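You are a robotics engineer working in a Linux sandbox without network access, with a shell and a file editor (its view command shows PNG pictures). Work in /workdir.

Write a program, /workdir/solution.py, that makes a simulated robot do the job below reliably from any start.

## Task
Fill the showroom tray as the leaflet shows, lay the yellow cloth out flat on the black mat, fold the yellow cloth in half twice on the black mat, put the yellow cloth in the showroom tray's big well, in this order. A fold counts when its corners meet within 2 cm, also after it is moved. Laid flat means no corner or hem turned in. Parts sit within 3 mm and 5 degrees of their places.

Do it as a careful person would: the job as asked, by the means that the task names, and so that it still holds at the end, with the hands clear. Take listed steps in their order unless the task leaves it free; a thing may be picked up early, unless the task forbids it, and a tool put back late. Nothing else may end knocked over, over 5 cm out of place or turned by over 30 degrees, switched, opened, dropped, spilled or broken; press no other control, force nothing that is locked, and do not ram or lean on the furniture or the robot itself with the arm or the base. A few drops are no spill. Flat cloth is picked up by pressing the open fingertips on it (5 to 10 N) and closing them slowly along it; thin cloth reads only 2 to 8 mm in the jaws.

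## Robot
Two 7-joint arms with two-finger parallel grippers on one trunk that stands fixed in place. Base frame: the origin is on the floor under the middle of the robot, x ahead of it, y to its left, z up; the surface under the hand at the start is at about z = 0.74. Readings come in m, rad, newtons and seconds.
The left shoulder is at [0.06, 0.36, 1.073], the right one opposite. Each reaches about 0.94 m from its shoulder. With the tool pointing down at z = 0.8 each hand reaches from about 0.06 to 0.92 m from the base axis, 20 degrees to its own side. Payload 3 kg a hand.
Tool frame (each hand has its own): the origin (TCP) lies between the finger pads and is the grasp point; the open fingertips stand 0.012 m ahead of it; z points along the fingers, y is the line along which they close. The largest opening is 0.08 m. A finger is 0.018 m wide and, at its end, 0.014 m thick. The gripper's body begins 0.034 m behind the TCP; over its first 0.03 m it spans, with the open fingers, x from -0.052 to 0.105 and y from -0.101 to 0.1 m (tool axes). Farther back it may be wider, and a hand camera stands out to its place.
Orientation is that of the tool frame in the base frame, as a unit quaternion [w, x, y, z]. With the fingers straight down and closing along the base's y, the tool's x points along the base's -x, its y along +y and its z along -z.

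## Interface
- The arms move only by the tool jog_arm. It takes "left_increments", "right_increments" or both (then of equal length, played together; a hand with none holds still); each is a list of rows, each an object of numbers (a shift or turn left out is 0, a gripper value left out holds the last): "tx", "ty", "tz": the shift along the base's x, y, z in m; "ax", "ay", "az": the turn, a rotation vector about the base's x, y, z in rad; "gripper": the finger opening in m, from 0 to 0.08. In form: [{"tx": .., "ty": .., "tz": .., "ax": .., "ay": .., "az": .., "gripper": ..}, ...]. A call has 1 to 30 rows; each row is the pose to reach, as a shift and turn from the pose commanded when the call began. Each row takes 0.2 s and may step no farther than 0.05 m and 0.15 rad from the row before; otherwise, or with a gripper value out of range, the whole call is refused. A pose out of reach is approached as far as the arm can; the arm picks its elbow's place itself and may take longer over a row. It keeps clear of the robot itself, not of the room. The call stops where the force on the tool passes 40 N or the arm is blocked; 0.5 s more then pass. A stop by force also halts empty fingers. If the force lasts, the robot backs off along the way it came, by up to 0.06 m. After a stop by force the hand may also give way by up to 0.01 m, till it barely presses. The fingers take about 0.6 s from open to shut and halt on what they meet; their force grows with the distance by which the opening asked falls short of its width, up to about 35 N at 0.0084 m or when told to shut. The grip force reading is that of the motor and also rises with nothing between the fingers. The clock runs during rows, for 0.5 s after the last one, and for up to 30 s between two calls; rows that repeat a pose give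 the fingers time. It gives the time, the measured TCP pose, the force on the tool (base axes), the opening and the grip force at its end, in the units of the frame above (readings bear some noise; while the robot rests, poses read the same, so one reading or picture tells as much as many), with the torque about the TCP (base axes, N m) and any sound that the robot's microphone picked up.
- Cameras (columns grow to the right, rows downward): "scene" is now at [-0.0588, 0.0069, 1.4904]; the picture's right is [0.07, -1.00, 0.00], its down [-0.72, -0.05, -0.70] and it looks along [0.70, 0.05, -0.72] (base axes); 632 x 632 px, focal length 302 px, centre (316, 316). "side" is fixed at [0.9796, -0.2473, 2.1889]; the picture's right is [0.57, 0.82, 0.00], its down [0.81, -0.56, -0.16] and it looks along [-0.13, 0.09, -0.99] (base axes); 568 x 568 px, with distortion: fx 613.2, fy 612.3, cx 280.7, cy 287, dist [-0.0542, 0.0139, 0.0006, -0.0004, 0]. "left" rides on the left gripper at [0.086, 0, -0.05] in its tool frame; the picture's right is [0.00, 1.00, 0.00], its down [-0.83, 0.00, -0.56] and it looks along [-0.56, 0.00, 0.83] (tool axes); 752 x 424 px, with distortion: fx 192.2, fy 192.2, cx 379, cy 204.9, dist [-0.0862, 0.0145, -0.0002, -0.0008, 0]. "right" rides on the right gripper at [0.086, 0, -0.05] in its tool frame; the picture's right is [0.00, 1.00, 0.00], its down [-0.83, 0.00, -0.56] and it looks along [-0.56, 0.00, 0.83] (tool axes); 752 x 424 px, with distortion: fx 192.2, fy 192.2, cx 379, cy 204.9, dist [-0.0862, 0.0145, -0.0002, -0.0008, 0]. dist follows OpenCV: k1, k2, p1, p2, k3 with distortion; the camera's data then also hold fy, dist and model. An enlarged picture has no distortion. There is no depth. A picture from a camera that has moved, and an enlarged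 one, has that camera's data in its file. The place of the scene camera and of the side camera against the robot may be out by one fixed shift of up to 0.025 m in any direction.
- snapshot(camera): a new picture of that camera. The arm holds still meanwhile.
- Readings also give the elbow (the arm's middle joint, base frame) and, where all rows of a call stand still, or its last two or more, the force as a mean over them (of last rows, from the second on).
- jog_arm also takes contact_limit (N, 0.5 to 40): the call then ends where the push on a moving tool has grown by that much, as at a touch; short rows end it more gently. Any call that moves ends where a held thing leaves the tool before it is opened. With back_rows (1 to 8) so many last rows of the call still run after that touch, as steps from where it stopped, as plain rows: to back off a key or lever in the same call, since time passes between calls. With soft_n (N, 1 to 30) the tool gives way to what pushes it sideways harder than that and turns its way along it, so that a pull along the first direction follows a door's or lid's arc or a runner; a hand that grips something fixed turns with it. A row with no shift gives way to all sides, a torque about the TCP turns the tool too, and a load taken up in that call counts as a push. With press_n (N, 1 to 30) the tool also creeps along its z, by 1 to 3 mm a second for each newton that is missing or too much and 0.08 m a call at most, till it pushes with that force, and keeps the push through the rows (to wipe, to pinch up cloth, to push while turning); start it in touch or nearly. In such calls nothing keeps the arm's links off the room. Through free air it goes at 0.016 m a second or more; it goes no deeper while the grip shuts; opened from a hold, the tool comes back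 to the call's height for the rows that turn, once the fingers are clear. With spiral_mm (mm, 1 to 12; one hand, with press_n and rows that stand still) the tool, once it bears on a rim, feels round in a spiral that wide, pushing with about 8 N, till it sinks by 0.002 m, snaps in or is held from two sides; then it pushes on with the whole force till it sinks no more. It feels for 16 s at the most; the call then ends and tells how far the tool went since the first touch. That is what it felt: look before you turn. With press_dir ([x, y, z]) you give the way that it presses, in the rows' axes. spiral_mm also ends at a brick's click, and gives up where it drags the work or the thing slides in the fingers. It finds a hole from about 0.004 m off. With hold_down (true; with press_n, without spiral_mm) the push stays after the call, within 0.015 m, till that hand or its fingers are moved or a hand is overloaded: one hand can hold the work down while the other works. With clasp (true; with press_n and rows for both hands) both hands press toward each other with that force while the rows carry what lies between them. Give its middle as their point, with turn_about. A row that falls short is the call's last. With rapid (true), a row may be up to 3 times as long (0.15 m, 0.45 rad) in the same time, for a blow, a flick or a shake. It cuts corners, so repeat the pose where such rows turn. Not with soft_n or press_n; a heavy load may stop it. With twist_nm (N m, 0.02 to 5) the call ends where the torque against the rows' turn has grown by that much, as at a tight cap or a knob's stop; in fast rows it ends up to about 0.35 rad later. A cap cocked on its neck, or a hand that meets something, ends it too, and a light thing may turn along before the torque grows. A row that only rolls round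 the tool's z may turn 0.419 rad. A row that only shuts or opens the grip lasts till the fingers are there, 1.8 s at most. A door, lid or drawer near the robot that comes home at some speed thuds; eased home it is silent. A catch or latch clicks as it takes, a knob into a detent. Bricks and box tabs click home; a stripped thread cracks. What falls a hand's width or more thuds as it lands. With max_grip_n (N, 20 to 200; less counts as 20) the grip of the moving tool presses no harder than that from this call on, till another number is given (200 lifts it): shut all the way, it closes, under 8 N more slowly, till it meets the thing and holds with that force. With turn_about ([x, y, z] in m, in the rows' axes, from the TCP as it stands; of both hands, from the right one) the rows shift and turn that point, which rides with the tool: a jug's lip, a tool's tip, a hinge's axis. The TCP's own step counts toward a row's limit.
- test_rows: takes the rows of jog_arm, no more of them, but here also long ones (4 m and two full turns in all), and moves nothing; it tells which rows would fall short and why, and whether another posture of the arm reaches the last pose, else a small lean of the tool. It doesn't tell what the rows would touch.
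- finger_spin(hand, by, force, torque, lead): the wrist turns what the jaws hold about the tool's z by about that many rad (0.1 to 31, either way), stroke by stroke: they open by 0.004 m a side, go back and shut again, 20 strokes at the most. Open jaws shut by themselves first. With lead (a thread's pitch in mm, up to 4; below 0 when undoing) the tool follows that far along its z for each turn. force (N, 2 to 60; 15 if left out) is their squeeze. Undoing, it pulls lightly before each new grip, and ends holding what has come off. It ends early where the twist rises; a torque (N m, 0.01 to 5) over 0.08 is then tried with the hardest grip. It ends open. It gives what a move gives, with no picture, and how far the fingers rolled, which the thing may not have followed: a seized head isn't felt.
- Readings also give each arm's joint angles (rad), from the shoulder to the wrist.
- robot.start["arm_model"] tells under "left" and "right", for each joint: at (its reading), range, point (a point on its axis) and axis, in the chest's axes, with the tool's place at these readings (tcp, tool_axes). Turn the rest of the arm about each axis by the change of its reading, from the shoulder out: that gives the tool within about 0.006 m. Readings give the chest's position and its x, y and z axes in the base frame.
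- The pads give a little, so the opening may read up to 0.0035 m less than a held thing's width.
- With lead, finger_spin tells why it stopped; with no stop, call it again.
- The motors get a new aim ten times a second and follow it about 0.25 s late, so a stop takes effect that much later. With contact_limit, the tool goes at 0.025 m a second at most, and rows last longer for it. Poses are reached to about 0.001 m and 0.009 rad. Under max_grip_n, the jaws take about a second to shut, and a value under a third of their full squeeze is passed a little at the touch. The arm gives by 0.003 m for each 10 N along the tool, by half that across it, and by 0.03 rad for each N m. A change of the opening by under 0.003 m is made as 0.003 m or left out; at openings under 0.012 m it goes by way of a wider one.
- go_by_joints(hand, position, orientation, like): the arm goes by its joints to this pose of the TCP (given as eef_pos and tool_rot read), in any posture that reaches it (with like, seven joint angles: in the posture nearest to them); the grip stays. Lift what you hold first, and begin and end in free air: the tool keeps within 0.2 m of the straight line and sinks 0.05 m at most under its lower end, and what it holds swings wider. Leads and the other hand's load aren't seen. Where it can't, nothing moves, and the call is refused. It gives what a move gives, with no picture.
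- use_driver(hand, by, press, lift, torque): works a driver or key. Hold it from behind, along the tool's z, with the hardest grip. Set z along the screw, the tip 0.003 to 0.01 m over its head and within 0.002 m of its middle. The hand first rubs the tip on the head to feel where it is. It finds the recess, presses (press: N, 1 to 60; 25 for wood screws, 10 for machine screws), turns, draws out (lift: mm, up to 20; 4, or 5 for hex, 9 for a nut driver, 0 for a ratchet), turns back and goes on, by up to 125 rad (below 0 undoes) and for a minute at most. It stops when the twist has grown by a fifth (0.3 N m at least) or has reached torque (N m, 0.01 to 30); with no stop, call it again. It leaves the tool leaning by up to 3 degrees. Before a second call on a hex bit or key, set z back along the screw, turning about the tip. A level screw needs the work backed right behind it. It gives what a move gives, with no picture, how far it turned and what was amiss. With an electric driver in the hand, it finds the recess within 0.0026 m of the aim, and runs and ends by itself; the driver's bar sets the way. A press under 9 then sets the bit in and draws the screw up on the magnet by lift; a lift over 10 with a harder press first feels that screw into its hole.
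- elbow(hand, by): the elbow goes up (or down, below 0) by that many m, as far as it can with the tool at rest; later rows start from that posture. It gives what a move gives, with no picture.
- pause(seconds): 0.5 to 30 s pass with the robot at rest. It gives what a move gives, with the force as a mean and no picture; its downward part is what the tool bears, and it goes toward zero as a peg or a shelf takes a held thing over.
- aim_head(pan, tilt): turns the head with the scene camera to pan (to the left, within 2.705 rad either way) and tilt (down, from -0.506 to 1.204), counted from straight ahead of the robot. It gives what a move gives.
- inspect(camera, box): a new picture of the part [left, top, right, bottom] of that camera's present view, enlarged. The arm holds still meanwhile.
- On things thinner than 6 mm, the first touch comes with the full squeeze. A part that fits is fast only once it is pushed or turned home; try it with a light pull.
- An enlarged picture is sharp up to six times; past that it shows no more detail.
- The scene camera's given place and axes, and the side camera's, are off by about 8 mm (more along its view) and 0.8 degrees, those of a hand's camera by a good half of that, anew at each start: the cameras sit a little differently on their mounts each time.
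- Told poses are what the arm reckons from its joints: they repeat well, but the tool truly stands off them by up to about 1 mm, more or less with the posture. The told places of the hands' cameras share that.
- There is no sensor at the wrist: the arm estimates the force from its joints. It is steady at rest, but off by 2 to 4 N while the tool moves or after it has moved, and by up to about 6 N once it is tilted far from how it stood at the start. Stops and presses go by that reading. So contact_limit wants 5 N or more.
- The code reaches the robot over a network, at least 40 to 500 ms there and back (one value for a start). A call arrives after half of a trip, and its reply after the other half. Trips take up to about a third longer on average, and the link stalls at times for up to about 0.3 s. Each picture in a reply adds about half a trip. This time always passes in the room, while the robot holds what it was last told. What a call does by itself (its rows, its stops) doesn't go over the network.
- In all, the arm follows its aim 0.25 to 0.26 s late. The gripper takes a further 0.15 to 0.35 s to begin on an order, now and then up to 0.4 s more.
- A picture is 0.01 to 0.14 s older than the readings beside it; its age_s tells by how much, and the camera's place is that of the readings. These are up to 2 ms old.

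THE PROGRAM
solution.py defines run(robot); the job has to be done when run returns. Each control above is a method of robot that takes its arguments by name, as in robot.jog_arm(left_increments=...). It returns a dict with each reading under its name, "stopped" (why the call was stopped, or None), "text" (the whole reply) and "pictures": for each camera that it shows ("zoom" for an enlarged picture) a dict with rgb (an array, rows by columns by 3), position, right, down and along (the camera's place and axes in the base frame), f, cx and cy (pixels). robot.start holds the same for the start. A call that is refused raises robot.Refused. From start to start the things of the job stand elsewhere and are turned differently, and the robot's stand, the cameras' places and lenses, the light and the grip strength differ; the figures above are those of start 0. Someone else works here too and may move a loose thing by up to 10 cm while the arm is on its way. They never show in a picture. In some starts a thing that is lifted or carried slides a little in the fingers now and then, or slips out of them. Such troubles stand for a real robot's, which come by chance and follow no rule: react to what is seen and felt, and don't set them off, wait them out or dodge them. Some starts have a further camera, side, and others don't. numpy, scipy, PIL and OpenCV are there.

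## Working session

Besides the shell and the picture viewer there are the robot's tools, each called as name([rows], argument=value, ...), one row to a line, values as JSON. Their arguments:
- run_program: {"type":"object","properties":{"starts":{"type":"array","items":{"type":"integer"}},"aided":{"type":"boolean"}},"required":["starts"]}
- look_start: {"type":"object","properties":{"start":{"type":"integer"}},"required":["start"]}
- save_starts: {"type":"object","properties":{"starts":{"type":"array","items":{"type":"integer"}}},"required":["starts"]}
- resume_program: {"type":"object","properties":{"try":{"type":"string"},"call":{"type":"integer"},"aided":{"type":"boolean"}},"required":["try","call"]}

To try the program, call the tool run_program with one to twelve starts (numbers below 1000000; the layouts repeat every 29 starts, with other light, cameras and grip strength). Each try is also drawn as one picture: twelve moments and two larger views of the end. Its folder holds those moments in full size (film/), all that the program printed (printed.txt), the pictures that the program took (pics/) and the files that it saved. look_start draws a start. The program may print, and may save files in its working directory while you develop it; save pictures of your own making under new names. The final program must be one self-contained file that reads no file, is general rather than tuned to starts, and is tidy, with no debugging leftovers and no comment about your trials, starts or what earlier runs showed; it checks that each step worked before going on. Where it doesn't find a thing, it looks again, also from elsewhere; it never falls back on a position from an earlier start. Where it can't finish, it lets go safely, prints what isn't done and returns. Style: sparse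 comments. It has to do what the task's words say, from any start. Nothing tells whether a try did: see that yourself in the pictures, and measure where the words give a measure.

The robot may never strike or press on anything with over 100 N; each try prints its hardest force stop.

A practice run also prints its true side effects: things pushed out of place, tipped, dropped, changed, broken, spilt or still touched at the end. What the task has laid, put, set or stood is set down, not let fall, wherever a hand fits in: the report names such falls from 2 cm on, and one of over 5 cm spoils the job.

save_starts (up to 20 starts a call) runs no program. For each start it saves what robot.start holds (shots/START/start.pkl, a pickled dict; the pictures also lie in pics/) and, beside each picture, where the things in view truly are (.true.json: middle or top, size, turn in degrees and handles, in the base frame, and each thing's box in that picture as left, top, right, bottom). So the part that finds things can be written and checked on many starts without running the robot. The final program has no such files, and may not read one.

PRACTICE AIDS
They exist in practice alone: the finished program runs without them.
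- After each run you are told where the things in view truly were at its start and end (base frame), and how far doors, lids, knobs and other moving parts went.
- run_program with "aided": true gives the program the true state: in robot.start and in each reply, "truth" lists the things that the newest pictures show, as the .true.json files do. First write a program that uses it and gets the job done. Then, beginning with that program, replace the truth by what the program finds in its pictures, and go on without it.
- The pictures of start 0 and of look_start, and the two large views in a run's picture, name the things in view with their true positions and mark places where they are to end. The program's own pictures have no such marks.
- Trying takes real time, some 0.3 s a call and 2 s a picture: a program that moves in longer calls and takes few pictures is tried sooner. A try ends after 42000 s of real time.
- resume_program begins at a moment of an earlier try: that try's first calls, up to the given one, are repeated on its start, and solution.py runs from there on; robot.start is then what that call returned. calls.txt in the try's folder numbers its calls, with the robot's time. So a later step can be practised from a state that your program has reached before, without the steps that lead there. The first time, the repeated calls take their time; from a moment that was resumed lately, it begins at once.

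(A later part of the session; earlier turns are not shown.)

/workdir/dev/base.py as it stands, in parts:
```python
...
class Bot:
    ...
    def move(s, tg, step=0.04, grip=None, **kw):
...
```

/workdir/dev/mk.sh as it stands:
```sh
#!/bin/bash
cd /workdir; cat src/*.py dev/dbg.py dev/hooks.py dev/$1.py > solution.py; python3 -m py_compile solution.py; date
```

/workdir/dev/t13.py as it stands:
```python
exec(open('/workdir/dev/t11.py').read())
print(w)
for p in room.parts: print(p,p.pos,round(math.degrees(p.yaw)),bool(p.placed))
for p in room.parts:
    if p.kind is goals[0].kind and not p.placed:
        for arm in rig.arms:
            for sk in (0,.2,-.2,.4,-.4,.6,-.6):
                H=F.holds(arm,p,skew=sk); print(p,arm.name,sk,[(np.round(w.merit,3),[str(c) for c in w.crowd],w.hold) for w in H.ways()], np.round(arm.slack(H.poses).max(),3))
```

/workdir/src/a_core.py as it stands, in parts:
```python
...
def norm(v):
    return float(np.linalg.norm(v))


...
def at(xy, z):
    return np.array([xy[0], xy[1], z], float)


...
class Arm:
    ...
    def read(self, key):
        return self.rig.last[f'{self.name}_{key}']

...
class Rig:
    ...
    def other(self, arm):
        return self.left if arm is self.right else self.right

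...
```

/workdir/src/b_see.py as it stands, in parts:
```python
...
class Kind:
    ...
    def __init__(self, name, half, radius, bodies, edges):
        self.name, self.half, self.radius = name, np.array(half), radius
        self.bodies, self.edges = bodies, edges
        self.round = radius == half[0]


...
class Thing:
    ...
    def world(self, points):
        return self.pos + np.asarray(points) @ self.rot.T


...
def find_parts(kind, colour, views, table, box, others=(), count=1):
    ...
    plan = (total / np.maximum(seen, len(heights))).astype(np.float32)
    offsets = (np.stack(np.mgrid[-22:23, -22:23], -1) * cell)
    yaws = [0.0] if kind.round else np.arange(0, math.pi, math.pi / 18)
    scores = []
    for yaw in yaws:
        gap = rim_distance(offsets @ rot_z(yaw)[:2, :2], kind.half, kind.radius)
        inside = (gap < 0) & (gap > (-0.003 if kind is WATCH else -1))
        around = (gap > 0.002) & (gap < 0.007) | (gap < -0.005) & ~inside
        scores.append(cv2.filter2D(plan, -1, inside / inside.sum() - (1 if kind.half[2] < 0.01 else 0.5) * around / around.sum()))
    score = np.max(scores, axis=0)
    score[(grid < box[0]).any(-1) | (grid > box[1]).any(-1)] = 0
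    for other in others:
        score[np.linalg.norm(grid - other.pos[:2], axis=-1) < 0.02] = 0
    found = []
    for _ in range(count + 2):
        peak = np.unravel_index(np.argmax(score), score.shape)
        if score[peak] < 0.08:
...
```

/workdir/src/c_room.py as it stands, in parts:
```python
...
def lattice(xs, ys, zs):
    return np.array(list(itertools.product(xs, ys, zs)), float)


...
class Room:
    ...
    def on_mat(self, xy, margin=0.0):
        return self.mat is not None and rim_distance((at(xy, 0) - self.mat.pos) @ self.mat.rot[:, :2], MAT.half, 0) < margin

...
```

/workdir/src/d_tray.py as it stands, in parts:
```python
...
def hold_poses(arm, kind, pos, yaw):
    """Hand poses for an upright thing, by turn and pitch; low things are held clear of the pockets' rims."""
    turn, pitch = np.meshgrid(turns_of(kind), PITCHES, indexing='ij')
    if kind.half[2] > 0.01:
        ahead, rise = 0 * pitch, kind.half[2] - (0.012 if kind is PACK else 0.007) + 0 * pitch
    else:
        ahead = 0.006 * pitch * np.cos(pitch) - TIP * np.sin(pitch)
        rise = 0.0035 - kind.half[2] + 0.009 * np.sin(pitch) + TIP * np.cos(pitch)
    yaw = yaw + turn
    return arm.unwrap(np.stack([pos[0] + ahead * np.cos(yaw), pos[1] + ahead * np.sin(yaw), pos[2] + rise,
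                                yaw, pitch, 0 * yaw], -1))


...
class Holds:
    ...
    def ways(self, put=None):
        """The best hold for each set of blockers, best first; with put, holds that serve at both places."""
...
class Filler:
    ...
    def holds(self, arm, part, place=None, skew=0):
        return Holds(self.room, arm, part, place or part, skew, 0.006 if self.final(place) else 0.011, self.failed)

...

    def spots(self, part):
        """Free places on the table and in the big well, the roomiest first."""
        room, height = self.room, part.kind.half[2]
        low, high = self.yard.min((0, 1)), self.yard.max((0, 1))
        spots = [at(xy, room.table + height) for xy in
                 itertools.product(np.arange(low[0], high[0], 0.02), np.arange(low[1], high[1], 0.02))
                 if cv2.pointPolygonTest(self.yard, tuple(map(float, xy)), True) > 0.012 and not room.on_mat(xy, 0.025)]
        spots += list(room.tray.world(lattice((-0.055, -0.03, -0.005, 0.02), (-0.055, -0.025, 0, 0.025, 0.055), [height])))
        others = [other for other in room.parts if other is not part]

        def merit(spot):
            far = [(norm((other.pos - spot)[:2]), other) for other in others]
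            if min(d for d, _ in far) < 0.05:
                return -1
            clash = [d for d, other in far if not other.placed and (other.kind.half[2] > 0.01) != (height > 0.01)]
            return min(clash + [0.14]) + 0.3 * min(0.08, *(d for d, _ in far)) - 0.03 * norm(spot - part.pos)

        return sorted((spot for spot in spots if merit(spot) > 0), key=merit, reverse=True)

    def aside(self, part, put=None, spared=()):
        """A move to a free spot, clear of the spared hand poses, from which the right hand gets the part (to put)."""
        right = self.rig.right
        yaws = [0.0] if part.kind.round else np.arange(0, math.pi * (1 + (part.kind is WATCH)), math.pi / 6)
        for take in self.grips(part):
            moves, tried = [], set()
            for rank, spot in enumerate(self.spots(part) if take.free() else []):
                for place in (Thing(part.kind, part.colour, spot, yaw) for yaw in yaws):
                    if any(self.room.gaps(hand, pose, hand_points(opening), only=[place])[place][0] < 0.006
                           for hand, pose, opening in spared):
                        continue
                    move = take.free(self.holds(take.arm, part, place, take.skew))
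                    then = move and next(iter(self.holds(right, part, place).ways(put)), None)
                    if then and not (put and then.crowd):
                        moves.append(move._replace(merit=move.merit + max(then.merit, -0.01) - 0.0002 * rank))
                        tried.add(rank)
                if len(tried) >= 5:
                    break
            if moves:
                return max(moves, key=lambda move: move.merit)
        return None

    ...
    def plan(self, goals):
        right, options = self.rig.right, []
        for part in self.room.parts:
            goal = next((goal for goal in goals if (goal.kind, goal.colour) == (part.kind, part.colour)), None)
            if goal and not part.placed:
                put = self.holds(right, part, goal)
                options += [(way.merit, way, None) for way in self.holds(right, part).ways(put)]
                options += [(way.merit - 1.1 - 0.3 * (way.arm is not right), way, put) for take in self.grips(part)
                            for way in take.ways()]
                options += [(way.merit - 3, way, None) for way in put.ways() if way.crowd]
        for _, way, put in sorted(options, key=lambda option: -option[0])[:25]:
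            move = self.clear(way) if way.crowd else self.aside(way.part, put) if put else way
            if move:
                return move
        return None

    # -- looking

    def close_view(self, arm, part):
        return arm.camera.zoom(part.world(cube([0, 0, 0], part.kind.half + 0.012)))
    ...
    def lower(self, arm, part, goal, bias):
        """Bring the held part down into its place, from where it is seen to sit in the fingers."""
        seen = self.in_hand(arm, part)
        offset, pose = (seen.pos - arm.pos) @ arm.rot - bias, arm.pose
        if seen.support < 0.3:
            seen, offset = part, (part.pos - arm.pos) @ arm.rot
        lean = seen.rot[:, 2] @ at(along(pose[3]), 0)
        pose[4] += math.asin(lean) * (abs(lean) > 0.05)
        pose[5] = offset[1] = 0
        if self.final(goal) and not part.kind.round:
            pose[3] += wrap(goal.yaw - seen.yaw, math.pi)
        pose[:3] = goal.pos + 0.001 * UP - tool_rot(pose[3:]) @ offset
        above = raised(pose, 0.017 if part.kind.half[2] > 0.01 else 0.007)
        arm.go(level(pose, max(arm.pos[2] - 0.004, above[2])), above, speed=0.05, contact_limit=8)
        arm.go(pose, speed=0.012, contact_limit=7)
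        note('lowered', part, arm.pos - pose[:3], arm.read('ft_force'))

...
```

```bash
cd /workdir && cat >> dev/t13.py <<'E'
for g in goals:
    p=[p for p in room.parts if p.kind is g.kind and p.colour==g.colour and not p.placed][0]
    put=F.holds(rig.right,p,g); print('PUT',g,put.merit.round(3),[([str(c) for c in w.crowd],w.hold) for w in put.ways()])
    print(len(F.spots(p)),F.spots(p)[:5])
    for w in put.ways():
        for c in w.crowd: print(c,len(F.spots(c)), F.aside(c) is not None, F.aside(c,spared=w.hands) is not None)
E
LF=0.31 python3 dev/t13.py 2 | sed 's/np.int64//g;s/np.float64//g' | tail -n +44
```

```text
PUT red watch head [[0.015 0.013 0.012 0.01  0.008  -inf]
 [0.015 0.013 0.012 0.011 0.007  -inf]
 [0.015 0.012 0.009 0.005  -inf  -inf]
 [0.015  -inf  -inf  -inf  -inf  -inf]] [([], ((0), (0)))]
60 [array([ 0.827 , -0.025 ,  0.7455]), array([ 0.847 , -0.045 ,  0.7455]), array([ 0.807 , -0.025 ,  0.7455]), array([ 0.807 , -0.005 ,  0.7455]), array([ 0.827 , -0.045 ,  0.7455])]
PUT purple watch head [[0.014 0.013 0.012 0.008  -inf  -inf]
 [0.015 0.013 0.012 0.01   -inf  -inf]
 [0.014 0.013 0.012 0.009  -inf  -inf]
 [0.015  -inf  -inf  -inf  -inf  -inf]] [([], ((1), (0)))]
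60 [array([ 0.887 , -0.105 ,  0.7455]), array([ 0.847 , -0.045 ,  0.7455]), array([ 0.867 , -0.085 ,  0.7455]), array([ 0.847 , -0.065 ,  0.7455]), array([ 0.827 , -0.045 ,  0.7455])]
```

```bash
cd /workdir && python3 - <<'E'
p='src/d_tray.py'; s=open(p).read()
i=s.index('    def spots(self'); j=s.index('    def aside(self')
s=s[:i]+'''    def spots(self, part):
        """Free places, the best first: the big well for tall parts, else roomy ones on the table."""
        room, height = self.room, part.kind.half[2]
        low, high = self.yard.min((0, 1)), self.yard.max((0, 1))
        spots = [at(xy, room.table + height) for xy in
                 itertools.product(np.arange(low[0], high[0], 0.02), np.arange(low[1], high[1], 0.02))
                 if cv2.pointPolygonTest(self.yard, tuple(map(float, xy)), True) > 0.01 and not room.on_mat(xy, 0.025)]
        spots += list(room.tray.world(lattice((-0.055, 0), (-0.055, 0, 0.055), [height])))
        others = [other for other in room.parts if other is not part]

        def merit(spot):
            far = [(norm((other.pos - spot)[:2]), other) for other in others]
            if min(d for d, _ in far) < 0.048 or norm(spot - part.pos) < 0.005:
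                return -1
            clash = [d for d, other in far if not other.placed and other.kind.tall != part.kind.tall]
            return min(clash + [0.14]) + 0.3 * min(0.08, *(d for d, _ in far)) - 0.03 * norm(spot - part.pos) + \\
                0.2 * (part.kind.tall and self.in_well(spot))

        return sorted((spot for spot in spots if merit(spot) > 0), key=merit, reverse=True)

    def in_well(self, pos):
        return np.abs((pos - self.room.tray.pos) @ self.room.tray.rot)[:2].max() < 0.085

'''+s[j:]
s=s.replace('''                if len(tried) >= 5:
''','''                if len(tried) >= (1 if self.in_well(spot) else 5):
''')
s=s.replace('''            if move:
                return move
        return None

    # -- looking''','''            if move:
                return move
        moves = (self.aside(part) for part in self.room.parts
                 if part.kind.tall and not part.placed and not self.in_well(part.pos))
        return next((move for move in moves if move and self.in_well(move.goal.pos)), None)

    # -- looking''')
s=s.replace("if kind.half[2] > 0.01:","if kind.tall:").replace("0.017 if part.kind.half[2] > 0.01 else","0.017 if part.kind.tall else")
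open(p,'w').write(s)
p='src/b_see.py'; s=open(p).read()
s=s.replace("        self.round = radius == half[0]\n","        self.round, self.tall = radius == half[0], half[2] > 0.01\n")
s=s.replace("(1 if kind.half[2] < 0.01 else 0.5)","(0.5 if kind.tall else 1)")
open(p,'w').write(s)
E
(LF=0.29 timeout 500 python3 -u dev/t11.py $(seq 0 14) > tmp/p1.txt 2>&1 &); LF=0.29 timeout 500 python3 -u dev/t11.py $(seq 15 28) > tmp/p2.txt 2>&1; sleep 15; cat tmp/p1.txt tmp/p2.txt
```

```text
0 13 15 c2 c0 [Rs1] c2 [Rs0] c3 w0 w0 w2 w0 s0 s0 s0 s0 b1 1s
1 13 16 c2 c1 [Rs0] c1 c3 w0 w0 w0 [Rw5] w0 s0 s0 s0 [Rs2] s0 b1 2s
2 13 20 c3 c3 [Rs2] c3 [Rs0] c3 w0 [Rb0] w0 [Rs1] [Rw5~0.2] w2 [Rs0] [Rw4] w0 s0 s0 s0 s0 b3 3s
3 13 17 c2 [Rs4] c4 [Rs0] c3 [Rs1] c3 w0 w1 w2 [Rs0] w0 s0 s0 s0 s0 b4 1s
4 13 17 c1 c1 [Rb0] c3 [Rs0] [Rs1] c3 w0 w0 w2 [Rs1] w2 s0 s0 s0 s0 b1 1s
5 13 17 c1 c1 c1 [Rb0] c3 w0 w2 [Rs0] w2 [Rs1] w2 s0 s0 s1 [Rs4] s0 b1 1s
6 13 15 c1 c1 c2 [Rb0] c2 w0 w0 w2 w4 s0 s0 s0 [Ls5] s0 b1 1s
7 13 16 c4 c2 [Rs0] c3 [Rs0] c3 w0 w0 w1 w2 s0 s0 s0 [Rs5~-0.2] s0 b3 1s
8 13 14 c1 c1 c2 c1 w0 w2 w2 [Rb0] w0 s0 s0 s0 s0 b1 1s
9 13 17 c1 c1 c1 [Rs0] c0 [Rs0] w0 w0 [Rs4] w0 [Rw4~0.2] w0 s0 s0 s0 s0 b1 2s
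10 13 17 c4 c1 [Rs0] c3 [Lc3] c1 w0 w2 [Rb0] w0 [Rs0] w0 s0 s0 s0 s2 b1 1s
11 13 18 c1 [Rs0] c1 c1 [Rs1] c2 w0 w0 w0 [Rb0] [Rw5] w0 s0 s0 s0 [Rs3] s0 b1 2s
12 13 16 c1 c1 c1 [Rs1] [Rs0] c1 w0 w0 w0 w0 s0 s0 s0 [Rs5] s0 b1 1s
13 13 14 c1 c2 c1 c2 w0 w0 [Rs4] w2 w2 s0 s0 s0 s0 b1 1s
14 13 15 c1 c2 c3 c1 w0 w0 [Rs0] w0 w2 s0 s0 s0 [Rs3] s0 b1 1s
15 13 18 c2 c2 c1 [Rb0] c2 w0 [Rs1] w0 [Rs0] w0 [Rs2] w3 s0 s0 s0 [Ls2] s0 b1 1s
16 13 16 c1 c1 c2 [Rs0] c2 w0 w0 [Rs0] w3 [Rb0] w2 s0 s0 s0 s0 b1 1s
17 13 17 c2 c2 c0 [Rs0] c2 w0 w0 [Rs0] w0 [Rs0] w3 s0 s0 s0 [Rs5~0.4] s0 b4 1s
18 13 16 c1 c1 c2 [Rs1] c3 w0 w2 [Rs0] w1 [Rw4] w0 s0 s0 s0 s0 b1 2s
19 13 16 c1 c1 c1 [Rs0] c3 w0 w0 w3 [Rs0] w0 s0 s0 s1 [Rs3] s0 b1 1s
20 13 13 c1 c2 c2 c2 w0 w0 w0 w2 s0 s0 s0 s1 b1 1s
21 13 16 c1 c1 [Rb0] c2 [Rs1] c4 w0 w0 w2 w0 s0 s0 s0 [Rs4~-0.2] s0 b1 1s
22 13 14 c1 c1 c2 [Rs0] c2 w0 w0 w0 w3 s0 s0 s0 s0 b1 1s
23 13 17 c2 c2 [Rb0] c2 [Lc1] c1 w0 w2 [Rs1] w0 [Rs0] w0 s0 s0 s0 s0 b1 1s
24 13 17 c1 c1 c1 [Rs0] c2 w0 w1 w3 [Rs0] w0 s0 s0 [Rb0] s0 [Rs3~0.2] s0 b1 1s
25 13 16 c1 c0 [Rs0] c2 [Rs0] c2 w0 w0 w2 [Rb0] w3 s0 s0 s0 s1 b1 1s
26 13 16 c2 c2 [Rs0] c2 [Rb0] c2 w0 w2 w2 [Rs5] w2 s0 s0 s0 s0 b1 1s
27 13 15 c1 c1 c2 c3 w0 w0 w1 [Rs0] w0 s0 s0 s2 [Rs2] s0 b1 1s
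28 13 16 c1 c1 c1 c2 w0 w2 [Rb3] [Rs0] w0 [Rw4] w0 s0 s0 s0 s1 b1 1s
```

```bash
cd /workdir && dev/mk.sh m_tray
```

```text
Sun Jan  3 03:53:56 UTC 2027
```

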